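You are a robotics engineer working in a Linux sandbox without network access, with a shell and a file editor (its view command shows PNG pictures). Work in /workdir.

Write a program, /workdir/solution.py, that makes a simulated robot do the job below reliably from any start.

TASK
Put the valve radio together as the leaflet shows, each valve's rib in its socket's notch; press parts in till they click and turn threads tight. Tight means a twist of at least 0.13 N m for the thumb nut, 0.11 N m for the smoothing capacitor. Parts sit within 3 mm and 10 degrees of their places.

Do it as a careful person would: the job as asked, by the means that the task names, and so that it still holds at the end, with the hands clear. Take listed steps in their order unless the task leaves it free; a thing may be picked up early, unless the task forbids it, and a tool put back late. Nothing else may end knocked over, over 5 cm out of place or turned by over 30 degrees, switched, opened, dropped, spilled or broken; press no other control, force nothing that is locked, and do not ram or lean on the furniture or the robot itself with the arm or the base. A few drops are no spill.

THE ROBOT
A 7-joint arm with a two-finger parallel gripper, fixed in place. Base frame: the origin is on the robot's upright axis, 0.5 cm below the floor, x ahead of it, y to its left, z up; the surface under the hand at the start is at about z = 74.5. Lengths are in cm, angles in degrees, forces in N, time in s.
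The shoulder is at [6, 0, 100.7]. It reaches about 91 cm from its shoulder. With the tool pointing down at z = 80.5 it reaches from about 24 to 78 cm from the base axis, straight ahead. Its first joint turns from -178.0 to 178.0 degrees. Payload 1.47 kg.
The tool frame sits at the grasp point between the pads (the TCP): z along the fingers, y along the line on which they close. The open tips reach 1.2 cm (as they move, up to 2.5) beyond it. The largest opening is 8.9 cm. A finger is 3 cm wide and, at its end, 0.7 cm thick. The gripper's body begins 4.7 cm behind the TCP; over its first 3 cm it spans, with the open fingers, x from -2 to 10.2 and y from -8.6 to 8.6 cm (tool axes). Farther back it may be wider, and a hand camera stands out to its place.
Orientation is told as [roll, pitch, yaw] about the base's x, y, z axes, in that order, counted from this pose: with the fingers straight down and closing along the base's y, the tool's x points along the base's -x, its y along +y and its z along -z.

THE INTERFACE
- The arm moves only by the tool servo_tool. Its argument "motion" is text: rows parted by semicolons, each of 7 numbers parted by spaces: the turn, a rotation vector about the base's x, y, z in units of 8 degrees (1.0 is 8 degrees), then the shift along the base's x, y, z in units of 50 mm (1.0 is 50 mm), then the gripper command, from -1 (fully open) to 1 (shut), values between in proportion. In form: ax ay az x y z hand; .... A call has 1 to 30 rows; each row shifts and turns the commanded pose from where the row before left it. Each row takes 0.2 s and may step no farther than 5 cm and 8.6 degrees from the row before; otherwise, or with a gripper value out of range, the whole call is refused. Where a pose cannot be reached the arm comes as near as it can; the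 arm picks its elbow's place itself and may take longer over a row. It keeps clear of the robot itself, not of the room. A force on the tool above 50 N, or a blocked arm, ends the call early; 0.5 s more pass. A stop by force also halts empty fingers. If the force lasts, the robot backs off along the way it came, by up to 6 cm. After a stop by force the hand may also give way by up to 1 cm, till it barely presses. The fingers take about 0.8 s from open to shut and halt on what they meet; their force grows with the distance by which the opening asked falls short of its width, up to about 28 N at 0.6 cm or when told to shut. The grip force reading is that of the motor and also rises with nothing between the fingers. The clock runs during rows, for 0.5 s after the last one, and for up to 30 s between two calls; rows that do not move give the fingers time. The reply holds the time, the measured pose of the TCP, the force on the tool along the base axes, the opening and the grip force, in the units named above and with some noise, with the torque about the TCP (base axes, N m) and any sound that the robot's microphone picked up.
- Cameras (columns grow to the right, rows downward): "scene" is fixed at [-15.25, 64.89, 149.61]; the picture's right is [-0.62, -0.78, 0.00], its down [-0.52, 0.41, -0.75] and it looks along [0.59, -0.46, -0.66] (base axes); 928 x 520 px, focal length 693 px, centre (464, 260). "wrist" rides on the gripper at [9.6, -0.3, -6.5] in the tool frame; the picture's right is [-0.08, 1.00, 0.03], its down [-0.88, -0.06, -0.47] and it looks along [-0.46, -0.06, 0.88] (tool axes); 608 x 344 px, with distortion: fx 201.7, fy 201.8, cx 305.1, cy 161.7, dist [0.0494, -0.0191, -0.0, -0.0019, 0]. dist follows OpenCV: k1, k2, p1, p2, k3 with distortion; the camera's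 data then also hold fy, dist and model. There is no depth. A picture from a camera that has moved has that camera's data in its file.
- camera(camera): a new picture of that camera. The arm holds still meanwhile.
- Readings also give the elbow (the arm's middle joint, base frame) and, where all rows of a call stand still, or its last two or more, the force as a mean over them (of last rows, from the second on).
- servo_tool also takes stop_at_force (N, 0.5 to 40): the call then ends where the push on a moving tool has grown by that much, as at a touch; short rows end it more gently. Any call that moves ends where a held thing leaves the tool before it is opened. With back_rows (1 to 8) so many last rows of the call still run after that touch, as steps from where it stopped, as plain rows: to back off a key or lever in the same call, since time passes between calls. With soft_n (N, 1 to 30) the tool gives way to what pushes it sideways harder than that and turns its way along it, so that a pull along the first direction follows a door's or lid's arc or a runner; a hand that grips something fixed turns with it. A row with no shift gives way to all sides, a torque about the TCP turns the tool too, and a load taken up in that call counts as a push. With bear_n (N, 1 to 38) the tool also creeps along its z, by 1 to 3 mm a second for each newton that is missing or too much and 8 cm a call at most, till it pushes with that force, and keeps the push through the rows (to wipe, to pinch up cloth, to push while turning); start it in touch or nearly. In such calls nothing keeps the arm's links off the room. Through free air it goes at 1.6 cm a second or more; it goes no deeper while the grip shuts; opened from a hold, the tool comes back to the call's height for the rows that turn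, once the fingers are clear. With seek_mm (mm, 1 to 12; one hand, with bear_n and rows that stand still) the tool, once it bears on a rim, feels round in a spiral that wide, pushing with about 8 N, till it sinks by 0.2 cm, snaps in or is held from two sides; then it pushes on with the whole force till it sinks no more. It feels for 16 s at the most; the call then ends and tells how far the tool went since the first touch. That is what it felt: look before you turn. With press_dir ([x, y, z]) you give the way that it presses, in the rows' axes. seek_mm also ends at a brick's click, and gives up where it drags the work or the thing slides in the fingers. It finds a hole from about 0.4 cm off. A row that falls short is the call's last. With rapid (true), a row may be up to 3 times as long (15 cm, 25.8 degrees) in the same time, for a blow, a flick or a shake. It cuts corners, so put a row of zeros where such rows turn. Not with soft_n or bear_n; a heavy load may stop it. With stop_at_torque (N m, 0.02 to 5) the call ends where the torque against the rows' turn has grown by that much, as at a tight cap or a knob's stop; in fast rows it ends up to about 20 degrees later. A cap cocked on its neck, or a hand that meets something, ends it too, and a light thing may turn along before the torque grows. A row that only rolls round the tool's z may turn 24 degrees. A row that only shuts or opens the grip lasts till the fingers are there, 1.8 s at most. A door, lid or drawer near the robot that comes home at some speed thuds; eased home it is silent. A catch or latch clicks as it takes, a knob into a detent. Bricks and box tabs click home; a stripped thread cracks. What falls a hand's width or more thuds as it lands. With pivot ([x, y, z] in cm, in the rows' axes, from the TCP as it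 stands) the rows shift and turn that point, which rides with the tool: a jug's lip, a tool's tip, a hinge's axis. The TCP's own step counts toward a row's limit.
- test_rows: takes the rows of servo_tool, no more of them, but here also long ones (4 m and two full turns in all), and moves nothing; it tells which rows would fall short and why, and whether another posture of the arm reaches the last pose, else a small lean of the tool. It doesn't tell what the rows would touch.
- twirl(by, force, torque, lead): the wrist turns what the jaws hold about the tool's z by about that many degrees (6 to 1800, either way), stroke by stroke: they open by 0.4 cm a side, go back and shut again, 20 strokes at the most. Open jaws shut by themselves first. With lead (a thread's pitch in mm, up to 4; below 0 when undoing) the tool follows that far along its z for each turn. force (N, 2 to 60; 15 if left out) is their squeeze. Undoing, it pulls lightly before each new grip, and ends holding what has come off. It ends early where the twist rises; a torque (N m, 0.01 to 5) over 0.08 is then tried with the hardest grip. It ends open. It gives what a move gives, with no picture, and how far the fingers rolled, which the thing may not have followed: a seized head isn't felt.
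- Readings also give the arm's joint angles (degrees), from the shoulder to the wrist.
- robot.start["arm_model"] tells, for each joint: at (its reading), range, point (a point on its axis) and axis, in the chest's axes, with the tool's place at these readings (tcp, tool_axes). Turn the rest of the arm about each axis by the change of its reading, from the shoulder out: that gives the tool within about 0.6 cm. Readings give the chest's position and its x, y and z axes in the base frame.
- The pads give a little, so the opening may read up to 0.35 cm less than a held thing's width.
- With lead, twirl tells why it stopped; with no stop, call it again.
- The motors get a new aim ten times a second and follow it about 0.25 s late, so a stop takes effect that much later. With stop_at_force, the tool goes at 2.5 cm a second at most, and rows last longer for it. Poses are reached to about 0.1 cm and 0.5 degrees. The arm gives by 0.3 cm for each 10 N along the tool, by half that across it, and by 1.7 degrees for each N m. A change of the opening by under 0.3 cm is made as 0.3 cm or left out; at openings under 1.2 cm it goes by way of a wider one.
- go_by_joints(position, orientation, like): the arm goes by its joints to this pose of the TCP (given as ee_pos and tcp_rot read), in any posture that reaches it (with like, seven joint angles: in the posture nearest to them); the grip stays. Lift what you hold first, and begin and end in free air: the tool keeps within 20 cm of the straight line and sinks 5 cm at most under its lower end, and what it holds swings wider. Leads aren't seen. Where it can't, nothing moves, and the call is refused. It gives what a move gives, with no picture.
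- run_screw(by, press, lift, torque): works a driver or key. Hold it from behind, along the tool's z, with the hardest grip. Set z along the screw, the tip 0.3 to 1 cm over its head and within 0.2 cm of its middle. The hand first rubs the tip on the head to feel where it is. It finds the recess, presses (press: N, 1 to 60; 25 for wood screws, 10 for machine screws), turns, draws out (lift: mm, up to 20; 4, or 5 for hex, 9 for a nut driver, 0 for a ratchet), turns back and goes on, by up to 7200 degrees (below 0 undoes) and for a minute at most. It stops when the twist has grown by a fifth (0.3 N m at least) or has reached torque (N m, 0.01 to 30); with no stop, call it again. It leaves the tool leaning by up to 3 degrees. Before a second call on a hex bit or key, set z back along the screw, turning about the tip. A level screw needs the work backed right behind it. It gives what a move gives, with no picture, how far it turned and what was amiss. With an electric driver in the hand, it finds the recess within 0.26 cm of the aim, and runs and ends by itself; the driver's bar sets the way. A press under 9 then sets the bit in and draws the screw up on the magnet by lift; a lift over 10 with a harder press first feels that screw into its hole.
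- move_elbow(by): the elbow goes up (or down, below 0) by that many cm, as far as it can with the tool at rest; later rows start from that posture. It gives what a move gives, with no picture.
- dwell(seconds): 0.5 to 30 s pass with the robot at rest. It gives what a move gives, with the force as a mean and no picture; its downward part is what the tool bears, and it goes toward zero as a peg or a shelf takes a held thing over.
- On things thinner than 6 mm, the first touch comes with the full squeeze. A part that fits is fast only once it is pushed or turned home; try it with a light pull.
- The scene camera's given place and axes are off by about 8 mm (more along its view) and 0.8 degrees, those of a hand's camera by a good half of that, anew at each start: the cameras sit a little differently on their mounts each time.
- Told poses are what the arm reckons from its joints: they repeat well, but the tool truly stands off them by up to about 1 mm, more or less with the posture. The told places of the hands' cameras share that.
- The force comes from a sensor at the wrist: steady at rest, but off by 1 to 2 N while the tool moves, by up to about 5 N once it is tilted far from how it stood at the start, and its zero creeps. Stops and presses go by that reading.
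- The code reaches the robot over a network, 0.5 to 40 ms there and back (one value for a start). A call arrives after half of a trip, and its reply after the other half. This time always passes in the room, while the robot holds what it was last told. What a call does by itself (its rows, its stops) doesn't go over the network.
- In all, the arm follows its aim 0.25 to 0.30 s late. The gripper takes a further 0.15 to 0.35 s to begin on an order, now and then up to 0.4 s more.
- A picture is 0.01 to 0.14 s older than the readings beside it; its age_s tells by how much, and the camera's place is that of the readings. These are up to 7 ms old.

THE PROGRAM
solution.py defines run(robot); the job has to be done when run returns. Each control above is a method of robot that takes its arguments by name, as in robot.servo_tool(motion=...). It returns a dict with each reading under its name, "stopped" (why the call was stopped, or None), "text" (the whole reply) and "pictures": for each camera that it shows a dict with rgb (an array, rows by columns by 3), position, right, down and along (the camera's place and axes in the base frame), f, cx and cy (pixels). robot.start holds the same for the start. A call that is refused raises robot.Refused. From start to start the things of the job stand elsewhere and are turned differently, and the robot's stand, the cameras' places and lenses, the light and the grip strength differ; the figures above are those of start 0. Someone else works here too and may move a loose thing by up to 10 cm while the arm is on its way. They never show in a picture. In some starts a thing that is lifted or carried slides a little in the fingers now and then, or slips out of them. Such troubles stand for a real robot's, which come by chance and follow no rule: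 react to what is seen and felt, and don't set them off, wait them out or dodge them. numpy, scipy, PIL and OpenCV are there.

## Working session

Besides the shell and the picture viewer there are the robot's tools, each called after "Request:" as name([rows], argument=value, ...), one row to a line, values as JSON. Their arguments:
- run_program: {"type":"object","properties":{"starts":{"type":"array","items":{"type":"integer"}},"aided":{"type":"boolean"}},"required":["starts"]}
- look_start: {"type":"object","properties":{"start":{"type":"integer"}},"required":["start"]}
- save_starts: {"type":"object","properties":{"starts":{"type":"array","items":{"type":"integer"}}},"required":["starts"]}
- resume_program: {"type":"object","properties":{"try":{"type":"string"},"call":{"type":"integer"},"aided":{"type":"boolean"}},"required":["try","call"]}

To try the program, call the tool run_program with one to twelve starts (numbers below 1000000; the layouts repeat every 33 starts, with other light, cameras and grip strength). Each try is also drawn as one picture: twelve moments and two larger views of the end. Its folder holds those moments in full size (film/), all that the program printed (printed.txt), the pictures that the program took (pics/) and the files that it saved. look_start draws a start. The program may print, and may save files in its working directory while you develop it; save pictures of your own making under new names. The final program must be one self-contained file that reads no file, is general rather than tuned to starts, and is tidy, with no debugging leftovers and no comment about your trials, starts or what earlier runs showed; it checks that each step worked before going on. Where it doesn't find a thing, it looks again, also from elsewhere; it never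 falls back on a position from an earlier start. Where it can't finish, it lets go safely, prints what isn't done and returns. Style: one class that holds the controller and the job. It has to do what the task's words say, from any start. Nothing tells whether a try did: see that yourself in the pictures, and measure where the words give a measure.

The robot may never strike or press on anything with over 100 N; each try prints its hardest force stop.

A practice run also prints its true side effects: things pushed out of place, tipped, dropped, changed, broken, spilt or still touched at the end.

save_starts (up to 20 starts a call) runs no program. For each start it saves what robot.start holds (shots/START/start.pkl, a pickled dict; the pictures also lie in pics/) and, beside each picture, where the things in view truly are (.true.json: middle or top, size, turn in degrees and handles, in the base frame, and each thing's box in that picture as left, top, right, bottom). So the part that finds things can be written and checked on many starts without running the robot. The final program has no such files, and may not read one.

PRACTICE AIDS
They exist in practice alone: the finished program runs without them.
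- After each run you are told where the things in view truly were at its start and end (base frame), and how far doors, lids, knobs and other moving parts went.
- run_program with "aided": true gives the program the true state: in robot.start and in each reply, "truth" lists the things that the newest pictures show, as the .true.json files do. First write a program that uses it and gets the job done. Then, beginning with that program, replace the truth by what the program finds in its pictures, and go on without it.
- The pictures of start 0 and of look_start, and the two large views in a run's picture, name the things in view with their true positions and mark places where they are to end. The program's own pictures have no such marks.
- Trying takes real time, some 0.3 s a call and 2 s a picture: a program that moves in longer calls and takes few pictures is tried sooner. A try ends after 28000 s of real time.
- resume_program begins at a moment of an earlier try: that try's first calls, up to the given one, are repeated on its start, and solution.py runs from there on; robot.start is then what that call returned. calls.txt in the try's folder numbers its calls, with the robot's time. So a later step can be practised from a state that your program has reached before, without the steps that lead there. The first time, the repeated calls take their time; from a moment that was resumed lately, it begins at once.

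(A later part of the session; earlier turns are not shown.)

```bash
cd /workdir && sed -n '/missing/,$p' runs/010_start4/log.txt | cut -c1-210 | grep -v '^ *\(~\|\^\|File\)' | head -120; grep -A3 seek_mm runs/010_start4/replies.txt | cut -c1-900 | head -12
```

```text
[104 159/119] missing []
[105 159/119]   > servo {} z 91.56 F [-0.4  0.1 -0.3] T [-0.04 -0.04  0.01] open 8.89 {"joints allow a turn about the tool's z of": [330.0, -70.0]}
[107 163/121]   > servo {} z 84.01 F [ 0.   0.3 -0.1] T [-0.04  0.01  0.01] open 8.89 {"joints allow a turn about the tool's z of": [160.0, -180.0]}
[108 164/121]   > servo {} z 84.01 F [-0.2  0.3  0. ] T [-0.04 -0.02  0.01] open 8.89 {'mean force': [-0.14, 0.27, -0.1], "joints allow a turn about the tool's z of": [160.0, -180.0]}
[110 165/122]   > servo {} z 86.47 F [-0.3  0.  -0.3] T [-0.02 -0.02  0.01] open 8.89 {"joints allow a turn about the tool's z of": [160.0, -180.0]}
[112 169/125]   > servo {} z 84.17 F [-0.2  0.4 -0.4] T [-0.05 -0.05  0.  ] open 8.89 {"joints allow a turn about the tool's z of": [300.0, -50.0]}
[113 170/125]   > servo {} z 84.15 F [-0.2  0.1  0. ] T [-0.02 -0.04  0.  ] open 8.89 {'mean force': [-0.19, 0.2, -0.1], "joints allow a turn about the tool's z of": [300.0, -50.0]}
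[114 170/126] look grey [(0.69, 0.75, 87), (0.53, 0.06, 0)] [33.86 33.99 76.08]
[114 170/126] stand plan (np.float64(7.2310241578565595), array([ 48.9 ,  28.48,   0.04, 108.91,   3.45,  65.31,   6.05]), array([  33.69,   41.91,    0.82,  104.3 ,   70.72,   72.02, -144.37]), array([35.72, 4
[115 170/127]   > servo {} z 84.16 F [-0.2  0.1  0. ] T [-0.02 -0.03  0.  ] open 4.03 {'mean force': [-0.17, 0.2, -0.11], "joints allow a turn about the tool's z of": [300.0, -50.0]}
[116 172/127]   > servo {} z 87.62 F [-0.2 -0.2 -0.3] T [ 0.02 -0.04  0.01] open 4.03 {"joints allow a turn about the tool's z of": [300.0, -50.0]}
[118 176/129]   > servo {} z 82.11 F [0.1 0.5 0. ] T [-0.07  0.03  0.05] open 4.03 {"joints allow a turn about the tool's z of": [180.0, -220.0]}
[119 178/129]   > servo {} z 82.15 F [0.  0.4 0. ] T [-0.07  0.02  0.05] open 4.03 {'mean force': [-0.04, 0.31, 0.01], "joints allow a turn about the tool's z of": [180.0, -220.0]}
[120 178/130] last look 0.45 [-0.06 -0.02  0.  ]
[121 178/131]   > servo {} z 82.14 F [-0.1  0.3 -0.1] T [-0.06  0.    0.05] open 4.03 {"joints allow a turn about the tool's z of": [180.0, -220.0]}
[122 179/131]   > servo {} z 82.14 F [ 0.   0.3 -0.2] T [-0.07  0.03  0.04] open 4.03 {"joints allow a turn about the tool's z of": [180.0, -220.0]}
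[123 180/132]   > servo {} z 82.15 F [-0.2  0.4 -0.1] T [-0.07  0.    0.05] open 4.03 {"joints allow a turn about the tool's z of": [180.0, -220.0]}
[123 181/132] settled [ 0.07 -0.01 -0.03] [ 0.29 -0.06  0.04]
[124 181/133]   > servo {'stop_at_force': 6.0} z 78.22 F [-0.1  0.2  0. ] T [-0.04  0.01  0.03] open 4.03 {"joints allow a turn about the tool's z of": [200.0, -220.0]}
[125 184/133]   > servo {} z 78.23 F [-0.3  0.4  0.2] T [-0.05  0.    0.05] open 2.55 {'mean force': [-0.13, 0.28, 0.04], "joints allow a turn about the tool's z of": [200.0, -220.0]}
[126 185/134]   > servo {} z 81.28 F [-0.3  0.2 -0.5] T [-0.04 -0.02  0.04] open 2.55 {"joints allow a turn about the tool's z of": [180.0, -220.0]}
[127 186/135] in hand 0.1 [0.11 0.   0.17] [-0.    2.91 -0.01]
[128 186/136]   > servo {} z 87.73 F [ 0.   0.3 -0.5] T [-0.06  0.04  0.04] open 2.55 {"joints allow a turn about the tool's z of": [210.0, -190.0]}
[130 191/140]   > servo {} z 81.25 F [-0.2  0.2 -0.5] T [-0.03  0.12  0.  ] open 2.55 {"joints allow a turn about the tool's z of": [320.0, -30.0]}
[131 192/141] in hand 0.51 [-0.09  0.   -0.09] [-0.03 -1.73 -0.11]
[132 192/142]   > servo {} z 79.48 F [-0.2  0.  -0.6] T [0.   0.13 0.  ] open 2.55 {"joints allow a turn about the tool's z of": [320.0, -30.0]}
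[133 193/143]   > servo {} z 79.46 F [-0.1  0.1 -0.4] T [-0.03  0.12  0.01] open 2.55 {"joints allow a turn about the tool's z of": [320.0, -30.0]}
[134 194/143]   > servo {} z 79.40 F [-0.2 -0.1 -0.7] T [ 0.01  0.14 -0.02] open 2.55 {"joints allow a turn about the tool's z of": [320.0, -30.0]}
[135 195/144]   > servo {} z 79.55 F [-0.1 -0.1 -0.6] T [-0.01  0.13 -0.01] open 2.55 {"joints allow a turn about the tool's z of": [320.0, -30.0]}
[135 196/144] settled [ 0.03 -0.08 -0.1 ] [0.15 0.08 0.06]
[136 196/146]   > servo {'stop_at_force': 2.5} z 78.81 F [-0.1 -0.1  0.2] T [0.   0.15 0.  ] open 2.55 {'stopped': "stopped in row 8: the force on the tool changed by as much as was asked; the commanded pose no
[136 198/146] put down 0.07
[137 198/147]   > servo {} z 78.80 F [-0.2 -0.1 -0.1] T [-0.02  0.13 -0.01] open 4.26 {'mean force': [-0.25, 0.04, -0.07], "joints allow a turn about the tool's z of": [320.0, -30.0]}
[138 199/147]   > servo {} z 80.95 F [-0.4  0.1 -0.2] T [-0.02  0.12 -0.03] open 4.26 {"joints allow a turn about the tool's z of": [320.0, -30.0]}
[139 201/149]   > servo {} z 85.52 F [-0.4  0.2 -0.1] T [-0.03 -0.05  0.02] open 4.26 {"joints allow a turn about the tool's z of": [300.0, -90.0]}
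[140 203/150]   > servo {} z 85.52 F [-0.2  0.   0. ] T [-0.01 -0.02  0.01] open 4.26 {'mean force': [-0.27, 0.16, -0.06], "joints allow a turn about the tool's z of": [300.0, -90.0]}
[142 204/151]   > servo {} z 87.56 F [-0.7  0.2 -0.3] T [-0.03 -0.1   0.01] open 4.26 {"joints allow a turn about the tool's z of": [300.0, -90.0]}
[144 207/152]   > servo {} z 84.49 F [-0.6  0.  -0.2] T [ 0.   -0.05 -0.06] open 4.26 {"joints allow a turn about the tool's z of": [190.0, -170.0]}
[145 208/153]   > servo {} z 84.51 F [-0.4 -0.1 -0.2] T [ 0.02 -0.02 -0.04] open 4.26 {'mean force': [-0.47, 0.04, -0.17], "joints allow a turn about the tool's z of": [190.0, -170.0]}
[146 209/153] look grey [(0.7, 0.69, 0), (0.26, 0.12, 89), (0.26, 0.1, 88)] [35.75 47.21 77.57]
[146 209/153] rib 36.71 270.0 0.41 27.36
[147 209/154]   > servo {} z 88.43 F [-0.3  0.1 -0.1] T [-0.02  0.   -0.04] open 4.26 {"joints allow a turn about the tool's z of": [180.0, -170.0]}
[149 213/156]   > servo {} z 85.40 F [-0.8  0.1  0. ] T [-0.01 -0.11 -0.02] open 4.26 {"joints allow a turn about the tool's z of": [340.0, -50.0]}
[150 214/156]   > servo {} z 85.39 F [-0.4  0.1 -0.2] T [-0.01 -0.07 -0.01] open 4.26 {'mean force': [-0.41, 0.04, -0.24], "joints allow a turn about the tool's z of": [340.0, -50.0]}
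[151 215/157] rib 125.35 297.0 0.58 32.16
[152 215/157]   > servo {} z 85.38 F [-0.4  0.   0. ] T [ 0.   -0.06 -0.01] open 3.91 {'mean force': [-0.4, 0.01, -0.21], "joints allow a turn about the tool's z of": [340.0, -50.0]}
[153 216/158]   > servo {} z 84.31 F [-0.6  0.3  0.3] T [-0.05 -0.08  0.02] open 3.91 {"joints allow a turn about the tool's z of": [350.0, -40.0]}
[154 217/158]   > servo {} z 84.28 F [-0.2  0.1 -0.2] T [-0.02 -0.02  0.02] open 3.91 {'mean force': [-0.3, 0.19, -0.14], "joints allow a turn about the tool's z of": [350.0, -40.0]}
[155 218/159] last look 0.62 [0.01 0.03 0.  ]
[156 218/159]   > servo {} z 84.29 F [-0.3  0.1  0. ] T [-0.01 -0.03  0.01] open 3.91 {"joints allow a turn about the tool's z of": [350.0, -40.0]}
[157 219/159]   > servo {} z 84.28 F [-0.2  0.1 -0.2] T [-0.03 -0.03  0.01] open 3.91 {"joints allow a turn about the tool's z of": [350.0, -40.0]}
[158 220/160]   > servo {} z 84.17 F [-0.3  0.  -0.1] T [ 0.   -0.04  0.01] open 3.91 {"joints allow a turn about the tool's z of": [350.0, -40.0]}
[158 221/160] settled [-0.01  0.02  0.09] [-0.07 -0.12  0.16]
[159 221/161]   > servo {'stop_at_force': 6.0} z 80.13 F [-0.3  0.1 -0.2] T [-0.02 -0.05  0.01] open 3.91 {"joints allow a turn about the tool's z of": [350.0, -70.0]}
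[160 223/162]   > servo {} z 80.26 F [-0.1  0.1  0.2] T [-0.02 -0.04  0.01] open 2.55 {'mean force': [-0.24, 0.03, 0.01], "joints allow a turn about the tool's z of": [350.0, -70.0]}
[161 224/163]   > servo {} z 83.27 F [-0.2  0.1 -0.5] T [-0.03 -0.03  0.  ] open 2.55 {"joints allow a turn about the tool's z of": [350.0, -40.0]}
[162 226/163] in hand 0.29 [ 0.07  0.03 -0.12] [-0.13  0.84 -0.  ]
[163 226/166]   > servo {} z 86.82 F [-0.5  0.  -0.3] T [-0.01 -0.07  0.01] open 2.55 {"joints allow a turn about the tool's z of": [350.0, -40.0]}
[164 229/167]   > servo {} z 86.82 F [-0.3  0.  -0.4] T [-0.01 -0.04  0.01] open 2.55 {"joints allow a turn about the tool's z of": [350.0, -40.0]}
[165 231/168]   > servo {} z 86.91 F [-0.3  0.1 -0.4] T [-0.03 -0.04  0.01] open 2.55 {"joints allow a turn about the tool's z of": [350.0, -40.0]}
[166 232/168]   > servo {} z 86.79 F [-0.2 -0.2 -0.6] T [ 0.01 -0.02  0.01] open 2.55 {"joints allow a turn about the tool's z of": [350.0, -40.0]}
[166 233/168] settled [-0.01 -0.04  0.07] [ 0.11 -0.34  0.38]
[167 233/169] in hand 0.35 [ 0.05 -0.05 -0.14] [ 0.41  0.84 -0.  ]
[167 233/169] chassis 0.45 [0.03 0.02 0.  ] [ 0.   -0.   -0.05]
[167 233/169] rib error 0.55 1.5
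[168 233/170]   > servo {} z 85.72 F [-0.3 -0.1 -0.3] T [ 0.01 -0.05  0.01] open 2.55 {"joints allow a turn about the tool's z of": [350.0, -40.0]}
[169 234/171]   > servo {} z 85.72 F [-0.4  0.  -0.3] T [ 0.   -0.06  0.01] open 2.55 {"joints allow a turn about the tool's z of": [350.0, -40.0]}
[170 235/171]   > servo {} z 85.74 F [-0.4  0.1 -0.1] T [-0.02 -0.06  0.01] open 2.55 {"joints allow a turn about the tool's z of": [350.0, -40.0]}
[170 236/171] settled [-0.   -0.05 -0.02] [-0.26  0.18  0.16]
[172 236/175]   > servo {'stop_at_force': 4} z 84.29 F [-0.2  0.2  0.5] T [ 0.01 -0.05  0.01] open 2.55 {'stopped': "stopped in row 15: the force on the tool changed by as much as was asked; the commanded pose 
[172 240/175] left 0.03
[173 240/177]   > servo {'bear_n': 10} z 84.26 F [-3.  -0.5  9.6] T [0.01 0.02 0.01] open 2.55 {'mean force': [-2.44, -0.38, 7.88], "joints allow a turn about the tool's z of": [350.0, -40.0]}
[173 241/177] after bear 10 [ 0.06  0.06 -0.  ]
[174 241/179]   > servo {'bear_n': 20} z 84.19 F [-6.1 -2.7 19.1] T [-0.16  0.16  0.  ] open 2.55 {'mean force': [-6.38, -2.6, 17.93], "joints allow a turn about the tool's z of": [350.0, -40.0]}
[174 243/179] after bear 20 [ 0.16  0.06 -0.07]
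[175 243/181]   > servo {'bear_n': 30} z 84.06 F [-13.6  -5.9  29.6] T [-0.16  0.15 -0.09] open 2.55 {'mean force': [-12.63, -5.24, 28.08], "joints allow a turn about the tool's z of": [350.0, -40.0], 'heard': 
[175 244/181] after bear 30 [ 0.08  0.06 -0.2 ]
[176 244/182]   > servo {'bear_n': 36} z 83.76 F [-13.6  -6.3  33.8] T [-0.19  0.17 -0.06] open 2.51 {'mean force': [-13.95, -6.35, 32.54], "joints allow a turn about the tool's z of": [350.0, -40.0]}
[176 246/182] after bear 36 [ 0.18  0.02 -0.5 ]
[177 246/184]   > servo {'bear_n': 2} z 83.72 F [2.2 0.2 1.2] T [ 0.15 -0.34 -0.06] open 2.51 {'mean force': [-0.72, -0.62, 6.85], "joints allow a turn about the tool's z of": [350.0, -40.0]}
[177 247/184] after bear 2 [ 0.11  0.   -0.54]
[178 247/185]   > servo {} z 83.66 F [-0.6  0.1 -0.2] T [-0.01 -0.08  0.01] open 3.34 {'mean force': [0.27, 0.09, 0.45], "joints allow a turn about the tool's z of": [350.0, -40.0]}
[179 248/185]   > servo {} z 88.68 F [-0.2  0.1 -0.3] T [-0.02 -0.03  0.01] open 3.34 {"joints allow a turn about the tool's z of": [350.0, -40.0]}
[181 249/188]   > servo {} z 83.74 F [-0.3  0.  -0.3] T [ 0.01 -0.01  0.01] open 3.34 {"joints allow a turn about the tool's z of": [260.0, -110.0]}
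[182 253/188]   > servo {} z 83.75 F [-0.3  0.1 -0.1] T [-0.01 -0.02  0.02] open 3.34 {'mean force': [-0.24, 0.04, -0.07], "joints allow a turn about the tool's z of": [260.0, -110.0]}
[184 254/189]   > servo {} z 88.11 F [-0.1  0.2  0.3] T [-0.03  0.    0.03] open 3.34 {"joints allow a turn about the tool's z of": [260.0, -110.0]}
[186 260/192]   > servo {} z 83.74 F [-0.3  0.   0.1] T [ 0.   -0.06  0.01] open 3.34 {"joints allow a turn about the tool's z of": [80.0, -340.0]}
[187 261/192]   > servo {} z 83.76 F [-0.3  0.1 -0.3] T [-0.01 -0.07  0.01] open 3.34 {'mean force': [-0.4, 0.12, -0.18], "joints allow a turn about the tool's z of": [80.0, -340.0]}
[188 262/193] look grey [(0.75, 0.78, 87), (0.55, 0.08, 0)] [63.21 25.43 76.06]
[188 262/194] stand plan (np.float64(6.053212955425708), array([ 28.89,  68.88,  -0.2 ,  38.67, -10.98,  92.07, -28.87]), array([-22.75,  46.6 ,  -0.82,  95.7 , -61.44,  79.5 , 143.26]), array([ 43.22, -40.2 , 
[189 262/194]   > servo {} z 83.76 F [-0.3  0.2 -0.2] T [-0.03 -0.06  0.  ] open 3.95 {'mean force': [-0.4, 0.09, -0.2], "joints allow a turn about the tool's z of": [80.0, -340.0]}
[189 264/194] Traceback (most recent call last):
    self.mount(kind, at)
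    self.take(part, plan)
    self.travel(plan.take.pose @ back, plan.take.joints)
    raise RuntimeError("no free way for the arm")
RuntimeError: no free way for the arm

[190 264/196]   > servo {} z 82.23 F [-0.4  0.4 -0.2] T [-0.04 -0.07 -0.01] open 3.95 {"joints allow a turn about the tool's z of": [40.0, -320.0]}
[191 267/197]   > servo {} z 82.22 F [-0.6 -0.1 -0.2] T [-0.01 -0.11  0.02] open 3.95 {'mean force': [-0.55, 0.01, -0.27], "joints allow a turn about the tool's z of": [40.0, -320.0]}
[193 268/198]   > servo {} z 88.11 F [-0.8 -0.4  0.1] T [ 0.03 -0.11  0.03] open 3.95 {"joints allow a turn about the tool's z of": [40.0, -310.0]}
[195 271/199]   > servo {} z 83.87 F [-0.5  0.  -0.2] T [-0.01 -0.09  0.03] open 3.95 {"joints allow a turn about the tool's z of": [160.0, -260.0]}
[196 272/199]   > servo {} z 83.90 F [-0.3  0.3 -0.1] T [-0.06 -0.05  0.03] open 3.95 {'mean force': [-0.41, 0.14, -0.18], "joints allow a turn about the tool's z of": [160.0, -260.0]}
[197 273/200] look red [(0.82, 0.84, 85), (0.65, 0.05, 0)] [40.79 40.54 76.15]
[197 273/201] stand plan (np.float64(3.9298893043819545), array([  47.05,   21.51,   -1.38,  127.3 , -111.11,    7.84,  -57.17]), array([ 70.84,  28.79,  -0.48, 116.9 , -58.2 ,  63.69, 141.74]), array([38.22, 3
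[198 273/202]   > servo {} z 83.90 F [-0.5  0.1 -0.1] T [-0.02 -0.08  0.04] open 4.37 {'mean force': [-0.38, 0.12, -0.18], "joints allow a turn about the tool's z of": [160.0, -260.0]}
[199 275/202]   > servo {} z 87.79 F [-0.7 -0.3 -0.7] T [ 0.01 -0.09  0.06] open 4.37 {"joints allow a turn about the tool's z of": [160.0, -260.0]}
[201 280/204]   > servo {} z 81.99 F [-0.5  0.  -0.4] T [ 0.01 -0.09 -0.04] open 4.37 {"joints allow a turn about the tool's z of": [240.0, -100.0]}
[202 281/204]   > servo {} z 82.02 F [-0.6 -0.2 -0.4] T [ 0.04 -0.11 -0.03] open 4.37 {'mean force': [-0.59, -0.15, -0.29], "joints allow a turn about the tool's z of": [240.0, -100.0]}
[203 282/205] last look 0.53 [-0.11 -0.01 -0.  ]
[204 282/206]   > servo {} z 82.04 F [-0.4  0.  -0.4] T [ 0.01 -0.08 -0.03] open 4.37 {"joints allow a turn about the tool's z of": [240.0, -100.0]}
[205 282/206]   > servo {} z 82.04 F [-0.6  0.  -0.3] T [ 0.01 -0.09 -0.04] open 4.37 {"joints allow a turn about the tool's z of": [240.0, -110.0]}
[206 284/206]   > servo {} z 81.90 F [-0.7 -0.1 -0.2] T [ 0.01 -0.1  -0.04] open 4.37 {"joints allow a turn about the tool's z of": [240.0, -110.0]}
[206 284/206] settled [-0.    0.12  0.11] [-0.16  0.1  -0.01]
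[207 284/208]   > servo {'stop_at_force': 6.0} z 78.13 F [-0.8 -0.2 -0.3] T [ 0.03 -0.12 -0.02] open 4.37 {"joints allow a turn about the tool's z of": [240.0, -200.0]}
[208 287/209]   > servo {} z 78.14 F [-0.7  0.  -0.3] T [ 0.04 -0.12 -0.02] open 2.93 {'mean force': [-0.64, -0.1, -0.23], "joints allow a turn about the tool's z of": [240.0, -200.0]}
[209 289/210]   > servo {} z 81.18 F [-0.5 -0.1 -0.7] T [ 0.02 -0.08 -0.03] open 2.93 {"joints allow a turn about the tool's z of": [250.0, -100.0]}
[210 290/210] in hand 0.69 [-0.1   0.03 -0.03] [ 0.1  -1.05  0.7 ]
[211 290/211]   > servo {} z 87.68 F [-0.8 -0.1 -1. ] T [ 0.06 -0.14 -0.04] open 2.93 {"joints allow a turn about the tool's z of": [280.0, -70.0]}
[212 291/211] Traceback (most recent call last):
```

```bash
cd /workdir && rm -f v/m.png; python3 dev/mont.py 6 0.85 0 1 $(ls runs/010_start4/f0*.jpg | tail -n +4 | head -24)
```

```text
(no output)
```

View /workdir/v/m.png

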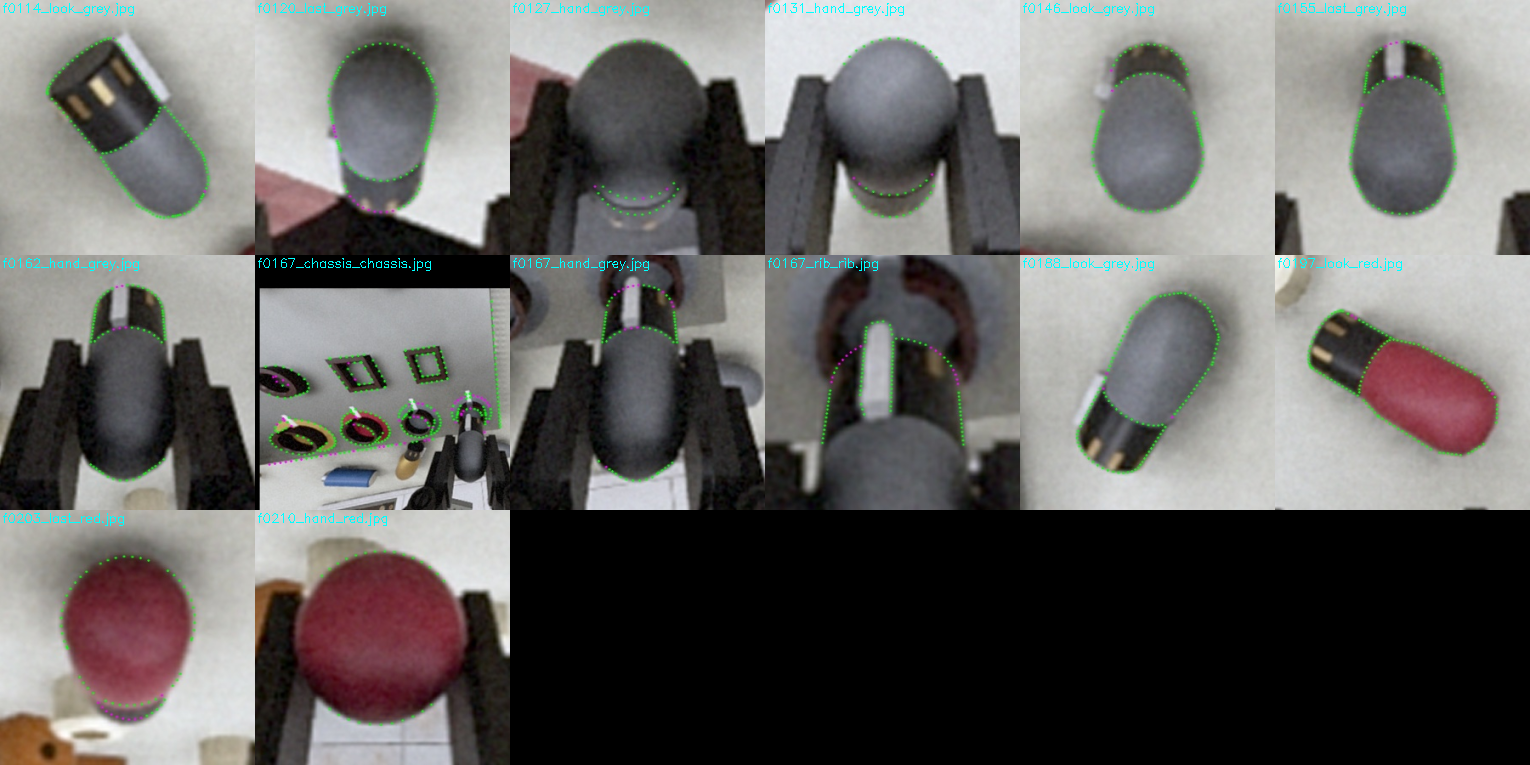

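```bash
cd /workdir && ls && wc -l src/*.py && cat build.sh && cat src/a_geometry.py src/b_models.py
```

```text
build.sh
dev
pics
runs
shots
solution.py
src
start0
v
   91 src/a_geometry.py
  188 src/b_models.py
  201 src/c_vision.py
  160 src/d_find.py
  112 src/e_arm.py
  229 src/f_motion.py
   77 src/g_survey.py
  135 src/h_parts.py
  182 src/i_handle.py
   60 src/y_job.py
   43 src/z_dev.py
 1478 total
#!/bin/bash
cd /workdir
if [ "$1" = final ]; then cat src/[a-y]_*.py | grep -v '#dev$' > solution.py; else cat src/[a-z]_*.py $1 > solution.py; fi
python3 -c "exec(open('/workdir/solution.py').read())"
"""Assembles the valve radio in the order of its leaflet.

Things are found by matching simple solid models to the hand camera's pictures.
A part that lies on its side is stood up first, then taken from above and mounted.
Lengths are in cm, angles in degrees, poses are 4 x 4 matrices in the base frame.
"""
import functools
import itertools
from types import SimpleNamespace as Record

import cv2
import numpy as np
from scipy import ndimage
from scipy.spatial.transform import Rotation

# ---------------------------------------------------------------- geometry

X, Y, Z = np.eye(3)
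DOWN = np.diag([-1.0, 1.0, -1.0, 1.0])
inv = np.linalg.inv


def norm(v):
    return np.linalg.norm(v, axis=-1)


def unit(v):
    v = np.asarray(v, float)
    return v / np.maximum(norm(v), 1e-12)[..., None]


def wrap(angle):
    return (angle + 180) % 360 - 180


def heading(v):
    return np.degrees(np.arctan2(v[..., 1], v[..., 0]))


def lean(v):
    """The angle between a unit vector and the upright."""
    return np.degrees(np.arccos(np.clip(v[..., 2], -1, 1)))


def shift(v):
    v = np.asarray(v, float)
    pose = np.tile(np.eye(4), v.shape[:-1] + (1, 1))
    pose[..., :3, 3] = v
    return pose


def turn(axis, angle=1.0):
    """The rotation(s) by the rotation vector axis * angle."""
    vec = np.asarray(axis, float) * np.asarray(angle, float)[..., None]
    pose = shift(0 * vec)
    matrices = Rotation.from_rotvec(vec.reshape(-1, 3), degrees=True).as_matrix()
    pose[..., :3, :3] = matrices.reshape(vec.shape + (3,))
    return pose


def grow(scale):
    return np.diag([scale, scale, scale, 1.0])


def apply(pose, points):
    return np.asarray(points) @ pose[:3, :3].T + pose[:3, 3]


def turn_between(a, b):
    """The rotation vector(s), in base axes, from pose a to pose b."""
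    change = b[..., :3, :3] @ np.swapaxes(a[..., :3, :3], -1, -2)
    return Rotation.from_matrix(change).as_rotvec(degrees=True)


def turned(pose, axis, angle=1.0, about=None):
    """The pose turned round a base axis through a point (its own origin by default)."""
    about = pose[..., :3, 3] if about is None else np.asarray(about)
    return shift(about) @ turn(axis, angle) @ shift(-about) @ pose


def blend(a, b, share):
    share = np.asarray(share, float)
    way = (b[..., :3, 3] - a[..., :3, 3]) * share[..., None]
    return shift(way) @ turned(a, turn_between(a, b), share)


def combos(*choices):
    """All combinations of the choices, as one array per choice."""
    return np.array(list(itertools.product(*choices)), float).T


# ---------------------------------------------------------------- models of the kit

# A colour's tones are logarithms: of its brightness, of red to green, and of yellow to blue.
TONE_MIX = np.float32([[1 / 3, 1, 0.5], [1 / 3, -1, 0.5], [1 / 3, 0, -1]])
# The range of each material's tones under white light. "mixed" marks what has no telling colour.
PAINTS = {
    "table": ((4.85, 5.55), (-0.03, 0.03), (-0.04, 0.04)),
    "deck": ((4.54, 5.34), (-0.04, 0.04), (-0.06, 0.06)),
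    "black": ((3.10, 4.35), (-0.12, 0.25), (-0.25, 0.60)),
    "brown": ((3.10, 4.45), (-0.08, 0.40), (-0.20, 0.55)),
    "white": ((5.10, 5.70), (-0.06, 0.06), (-0.15, 0.07)),
    "slate": ((4.50, 5.20), (-0.08, 0.04), (-0.20, 0.00)),
    "grey": ((4.25, 5.10), (-0.10, 0.04), (-0.22, 0.00)),
    "red": ((3.80, 5.00), (0.55, 1.40), (0.05, 1.15)),
    "gold": ((4.10, 5.35), (0.04, 0.36), (0.42, 1.65)),
    "brass": ((4.25, 5.55), (0.00, 0.38), (0.30, 1.45)),
    "copper": ((3.90, 5.45), (0.22, 0.78), (0.33, 1.35)),
    "blue": ((3.90, 5.40), (-0.75, -0.08), (-1.10, -0.25)),
    "green": ((3.60, 5.10), (-0.75, -0.12), (-0.15, 0.45)),
    "cream": ((5.05, 5.70), (-0.04, 0.09), (-0.03, 0.24)),
    "steel": ((4.75, 5.70), (-0.05, 0.05), (-0.15, 0.07)),
    "glass": ((4.50, 5.40), (-0.05, 0.05), (-0.08, 0.08)),
    "anode": ((4.10, 4.90), (-0.06, 0.06), (-0.12, 0.08)),
    "wood": ((4.55, 5.35), (0.05, 0.32), (0.17, 0.58)),
    "mixed": ((3.00, 5.60), (-1.00, 1.00), (-1.00, 1.00)),
}
PAINT = {name: number for number, name in enumerate(PAINTS)}
PALE = ("table", "cream", "steel", "anode", "mixed")
RANGES = np.float32(list(PAINTS.values()))
COLOURS = np.exp(RANGES.mean(2) @ inv(TONE_MIX)) - 20


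def lathe(paint, *profile, at=(0, 0)):
    """A surface of revolution through points (radius, height)."""
    return [("cone", PAINT[paint], (*at, *a, *b)) for a, b in zip(profile, profile[1:])]


def rod(paint, radius, low, high, at=(0, 0)):
    return lathe(paint, (0, low), (radius, low), (radius, high), (0, high), at=at)


def spot(paint, radius, height, at=(0, 0)):
    return lathe(paint, (radius, height + 0.015), (0, height + 0.015), at=at)


def brick(paint, length, width, low, high, at=(0, 0)):
    return [("box", PAINT[paint], (*at, (low + high) / 2, length / 2, width / 2, (high - low) / 2))]


def solid(pieces, spacing=0.2):
    """A model made of pieces, with sample points and tangents along its creases."""
    model = Record(spacing=spacing)
    for form in ("cone", "box"):
        chosen = [piece for piece in pieces if piece[0] == form]
        setattr(model, form, np.array([piece[2] for piece in chosen], float).reshape(-1, 6))
        setattr(model, form + "_paint", np.array([piece[1] for piece in chosen], int))
    points, tangents = [], []
    rims = np.concatenate([model.cone[:, :4], model.cone[:, [0, 1, 4, 5]]])
    for x, y, radius, z in np.unique(rims[rims[:, 2] > 0], axis=0):
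        spin = turn(Z, np.linspace(0, 360, int(6.3 * radius / spacing) + 4, endpoint=False))
        points.append(spin[:, :3, 0] * radius + (x, y, z))
        tangents.append(spin[:, :3, 1])
    for box, axis, u, v in itertools.product(model.box, range(3), (-1, 1), (-1, 1)):
        along = np.linspace(-1, 1, int(2 * box[3 + axis] / spacing) + 2)[1:-1]
        corner = np.roll(np.c_[along, 0 * along + u, 0 * along + v], axis, 1)
        points.append(box[:3] + corner * box[3:])
        tangents.append(0 * corner + np.eye(3)[axis])
    model.points, model.tangents = np.concatenate(points), np.concatenate(tangents)
    model.low, model.high = model.points.min(0), model.points.max(0)
    model.middle = (model.low + model.high) / 2
    model.cone[model.cone[:, 3] == model.cone[:, 5], 5] += 0.005
    return model


DECK = 4.0
SOCKETS = [("grey", (-14.6, 6.8)), ("grey", (-8.2, 6.8)), ("red", (-1.8, 6.8)),
           ("gold", (4.6, 6.8)), ("clear", (13.4, 0.0))]
FRAMES = [(-11.4, 0.5), (-5.0, 0.5)]
BOSS, SELECTOR, FUSE_CLIP = (1.4, 0.5), (7.0, 0.5), (13.5, -6.6)
POSTS = [(-15.6, -6.2), (7.6, -6.2)]
SPINDLES = [(-10.8, -6.2), (2.8, -6.2)]
LAMPS = [(-6.2, -6.2), (-1.8, -6.2)]
TRANSFORMER, DIAL = (13.8, 6.8), (-4.0, -6.2)
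BLOCK_TOP, BLOCK_HOLES = 1.5, {"capacitor": (6.0, 2.2), "plug": (-0.2, -2.2)}


def chassis_model():
    pieces = brick("deck", 36, 20, 0, DECK)
    pieces += brick("black", 5.96, 3.34, DECK, 9.37, TRANSFORMER)
    pieces += brick("black", 3.4, 5.15, 5.05, 8.35, TRANSFORMER)
    for kind, (x, y) in SOCKETS:
        pieces += spot({"grey": "slate", "clear": "black"}.get(kind, kind), 2.4, DECK, (x, y))
        pieces += lathe("brown", (1.68, DECK), (1.68, 5.16), (1.33, 5.1), (1.3, DECK), at=(x, y))
        pieces += brick("white", 0.47, 1.42, DECK, DECK + 0.03, (x, y - 2.39))
    for x, y in FRAMES:
        for side in (-1.275, 1.275):
            pieces += brick("brown", 3, 0.45, DECK, 4.82, (x, y + side))
            pieces += brick("brown", 0.45, 3, DECK, 4.82, (x + side, y))
    pieces += lathe("brown", (1.3, DECK), (1.3, 4.97), (0.84, 4.9), (0.85, DECK), at=BOSS)
    pieces += rod("brown", 1.38, DECK, 4.9, SELECTOR)
    pieces += brick("brown", 4.8, 1.8, DECK, 4.33, FUSE_CLIP)
    for side in (-1.4, 1.4):
        pieces += brick("brass", 0.6, 1.6, 4.33, 5.1, (FUSE_CLIP[0] + side, FUSE_CLIP[1]))
    for post, spindle, lamp in zip(POSTS, SPINDLES, LAMPS):
        pieces += rod("brass", 0.585, DECK, 7.4, post) + rod("steel", 0.23, 7.4, 8.8, post)
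        pieces += rod("steel", 1.1, DECK, 5.4, spindle) + rod("brass", 0.3, 5.4, 9.3, spindle)
        pieces += rod("brass", 0.59, DECK, 5, lamp) + rod("white", 0.63, 5.1, 6.15, lamp)
    return solid(pieces, 0.55)


def valve_model(paint, *bulb):
    pieces = rod("black", 1.2, 0, 2.2) + lathe(paint, (1.2, 2.2), *bulb)
    if paint == "glass":
        pieces += spot("anode", 1.19, 2.2) + rod("mixed", 0.45, 2.2, 3.6)
        pieces += rod("anode", 0.76, 3.6, 6.3) + rod("mixed", 1.05, 6.3, 6.4)
    return solid(pieces)


def block_model():
    pieces = brick("wood", 17, 9.6, 0, BLOCK_TOP)
    pieces += spot("brown", 0.87, BLOCK_TOP, BLOCK_HOLES["capacitor"])
    pieces += spot("brown", 1.0, BLOCK_TOP, BLOCK_HOLES["plug"])
    for side in (-1.2, 1.2):
        pieces += brick("wood", 2.6, 0.6, BLOCK_TOP, 2.4, (-6.5, side))
    return solid(pieces, 0.4)


def dial_model():
    pieces = brick("brown", 26, 4.8, 0, 0.5) + brick("mixed", 12, 3.8, 0.4, 0.51)
    for x, _ in POSTS + SPINDLES:
        pieces += spot("black", 0.36, 0.5, (x - DIAL[0], 0))
    return solid(pieces, 0.4)


MODELS = {
    "block": block_model(),
    "dial": dial_model(),
    "chassis": chassis_model(),
    "leaflet": solid(brick("white", 46, 32, -0.5, 0.3, (0, 16)), 2),
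    "grey": valve_model("grey", (1.28, 3.1), (1.33, 4.5), (1.1, 5.2), (0.55, 5.7), (0, 5.8)),
    "red": valve_model("red", (1.46, 3.1), (1.5, 5.5), (1.09, 6.43), (0.45, 6.77), (0, 6.8)),
    "gold": valve_model("gold", (1.6, 3.27), (1.65, 6.3), (1.29, 7.15), (0.5, 7.55), (0, 7.6)),
    "clear": valve_model("glass", (1.7, 4.2), (1.8, 5.6), (1.25, 7.8), (0.8, 8.4), (0, 8.6)),
    "rib": solid(rod("black", 1.2, 0, 2.2) + brick("white", 0.4, 0.4, 0.02, 2.18, (0, -1.39))
                 + lathe("mixed", (1.2, 2.2), (1.65, 3.3), (1.65, 6), (0, 6)), 0.12),
    "shield": solid(rod("steel", 1.88, 0, 6.6) + spot("black", 0.89, 6.6)),
    "can": solid(brick("brown", 2, 2, 0, 0.8) + brick("copper", 2.92, 2.92, 0.82, 5.98)),
    "capacitor": solid(rod("steel", 0.8, 0, 0.9) + spot("steel", 1.2, 6.7)
                       + lathe("blue", (0, 0.9), (1.4, 0.9), (1.4, 6.5), (1.2, 6.7))),
    "plug": solid(rod("brass", 0.19, 0, 0.85, (-0.75, 0)) + rod("brass", 0.19, 0, 0.85, (0.75, 0))
                  + rod("green", 1.3, 0.85, 1.75) + brick("green", 2.15, 1.12, 1.75, 3.2), 0.15),
    "fuse": solid(rod("steel", 0.5, -1.8, -1) + lathe("white", (0.48, -1), (0.48, 1))
                  + rod("steel", 0.5, 1, 1.8), 0.15),
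    "nut": solid(rod("brass", 0.98, 0, 1.2) + spot("black", 0.23, 1.2), 0.12),
    "knob": solid(lathe("cream", (0, 0), (1.4, 0), (1.4, 1.6), (1.15, 1.9), (0, 1.9))
                  + spot("brass", 0.7, 1.9), 0.15),
}



KIT = ["block", "dial", "grey", "grey", "red", "gold", "clear", "shield", "shield", "can", "can",
       "capacitor", "fuse", "plug", "nut", "nut", "knob", "knob"]
# The ways in which a part can rest, other than upright: its tilt and its roll about its own axis.
LYING = {"grey": [(89, 0)], "red": [(87, 0)], "gold": [(89, 0)], "clear": [(84, 0)],
         "can": [(90, 0)], "capacitor": [(90, 0)], "fuse": [(90, 0)],
         "plug": [(95, 0), (95, 45), (95, 90), (95, 135), (117, 0)]}


def resting(kind, tilt=0, roll=0):
    """A part's pose at rest, with its middle over the origin."""
    model, pose = MODELS[kind], turn(X, tilt) @ turn(Z, roll)
    return shift([*-apply(pose, model.middle)[:2], -apply(pose, model.points)[:, 2].min()]) @ pose


LEAST_GRADE = {"fuse": 0.25, "clear": 0.3}


# How each part is handled: its width between the pads, the height on it of a grip from the side,
# the height of the finger tips in a grip from above, and how deep it goes into its seat.
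HANDLING = {kind: Record(width=width, side=side, tips=tips, entry=entry)
            for kind, (width, side, tips, entry) in {
    "grey": (2.65, 3.9, 3.0, 1.16), "red": (3.0, 4.5, 3.6, 1.16), "gold": (3.3, 5.0, 4.3, 1.16),
    "clear": (3.6, 5.2, 4.6, 1.16), "shield": (3.77, 5.0, 4.4, 5.8), "can": (3.0, 4.4, 4.0, 0.82),
    "capacitor": (2.8, 5.0, 4.7, 0.97), "fuse": (1.0, 0.0, -0.3, 0.8), "plug": (1.12, 2.6, 1.9, 0.85),
    "dial": (4.8, 0.25, -0.3, 1.9), "nut": (1.9, 0.7, 0.25, 1.0), "knob": (2.8, 1.0, 0.4, 1.2)}.items()}
VALVES = ("grey", "red", "gold", "clear")
```

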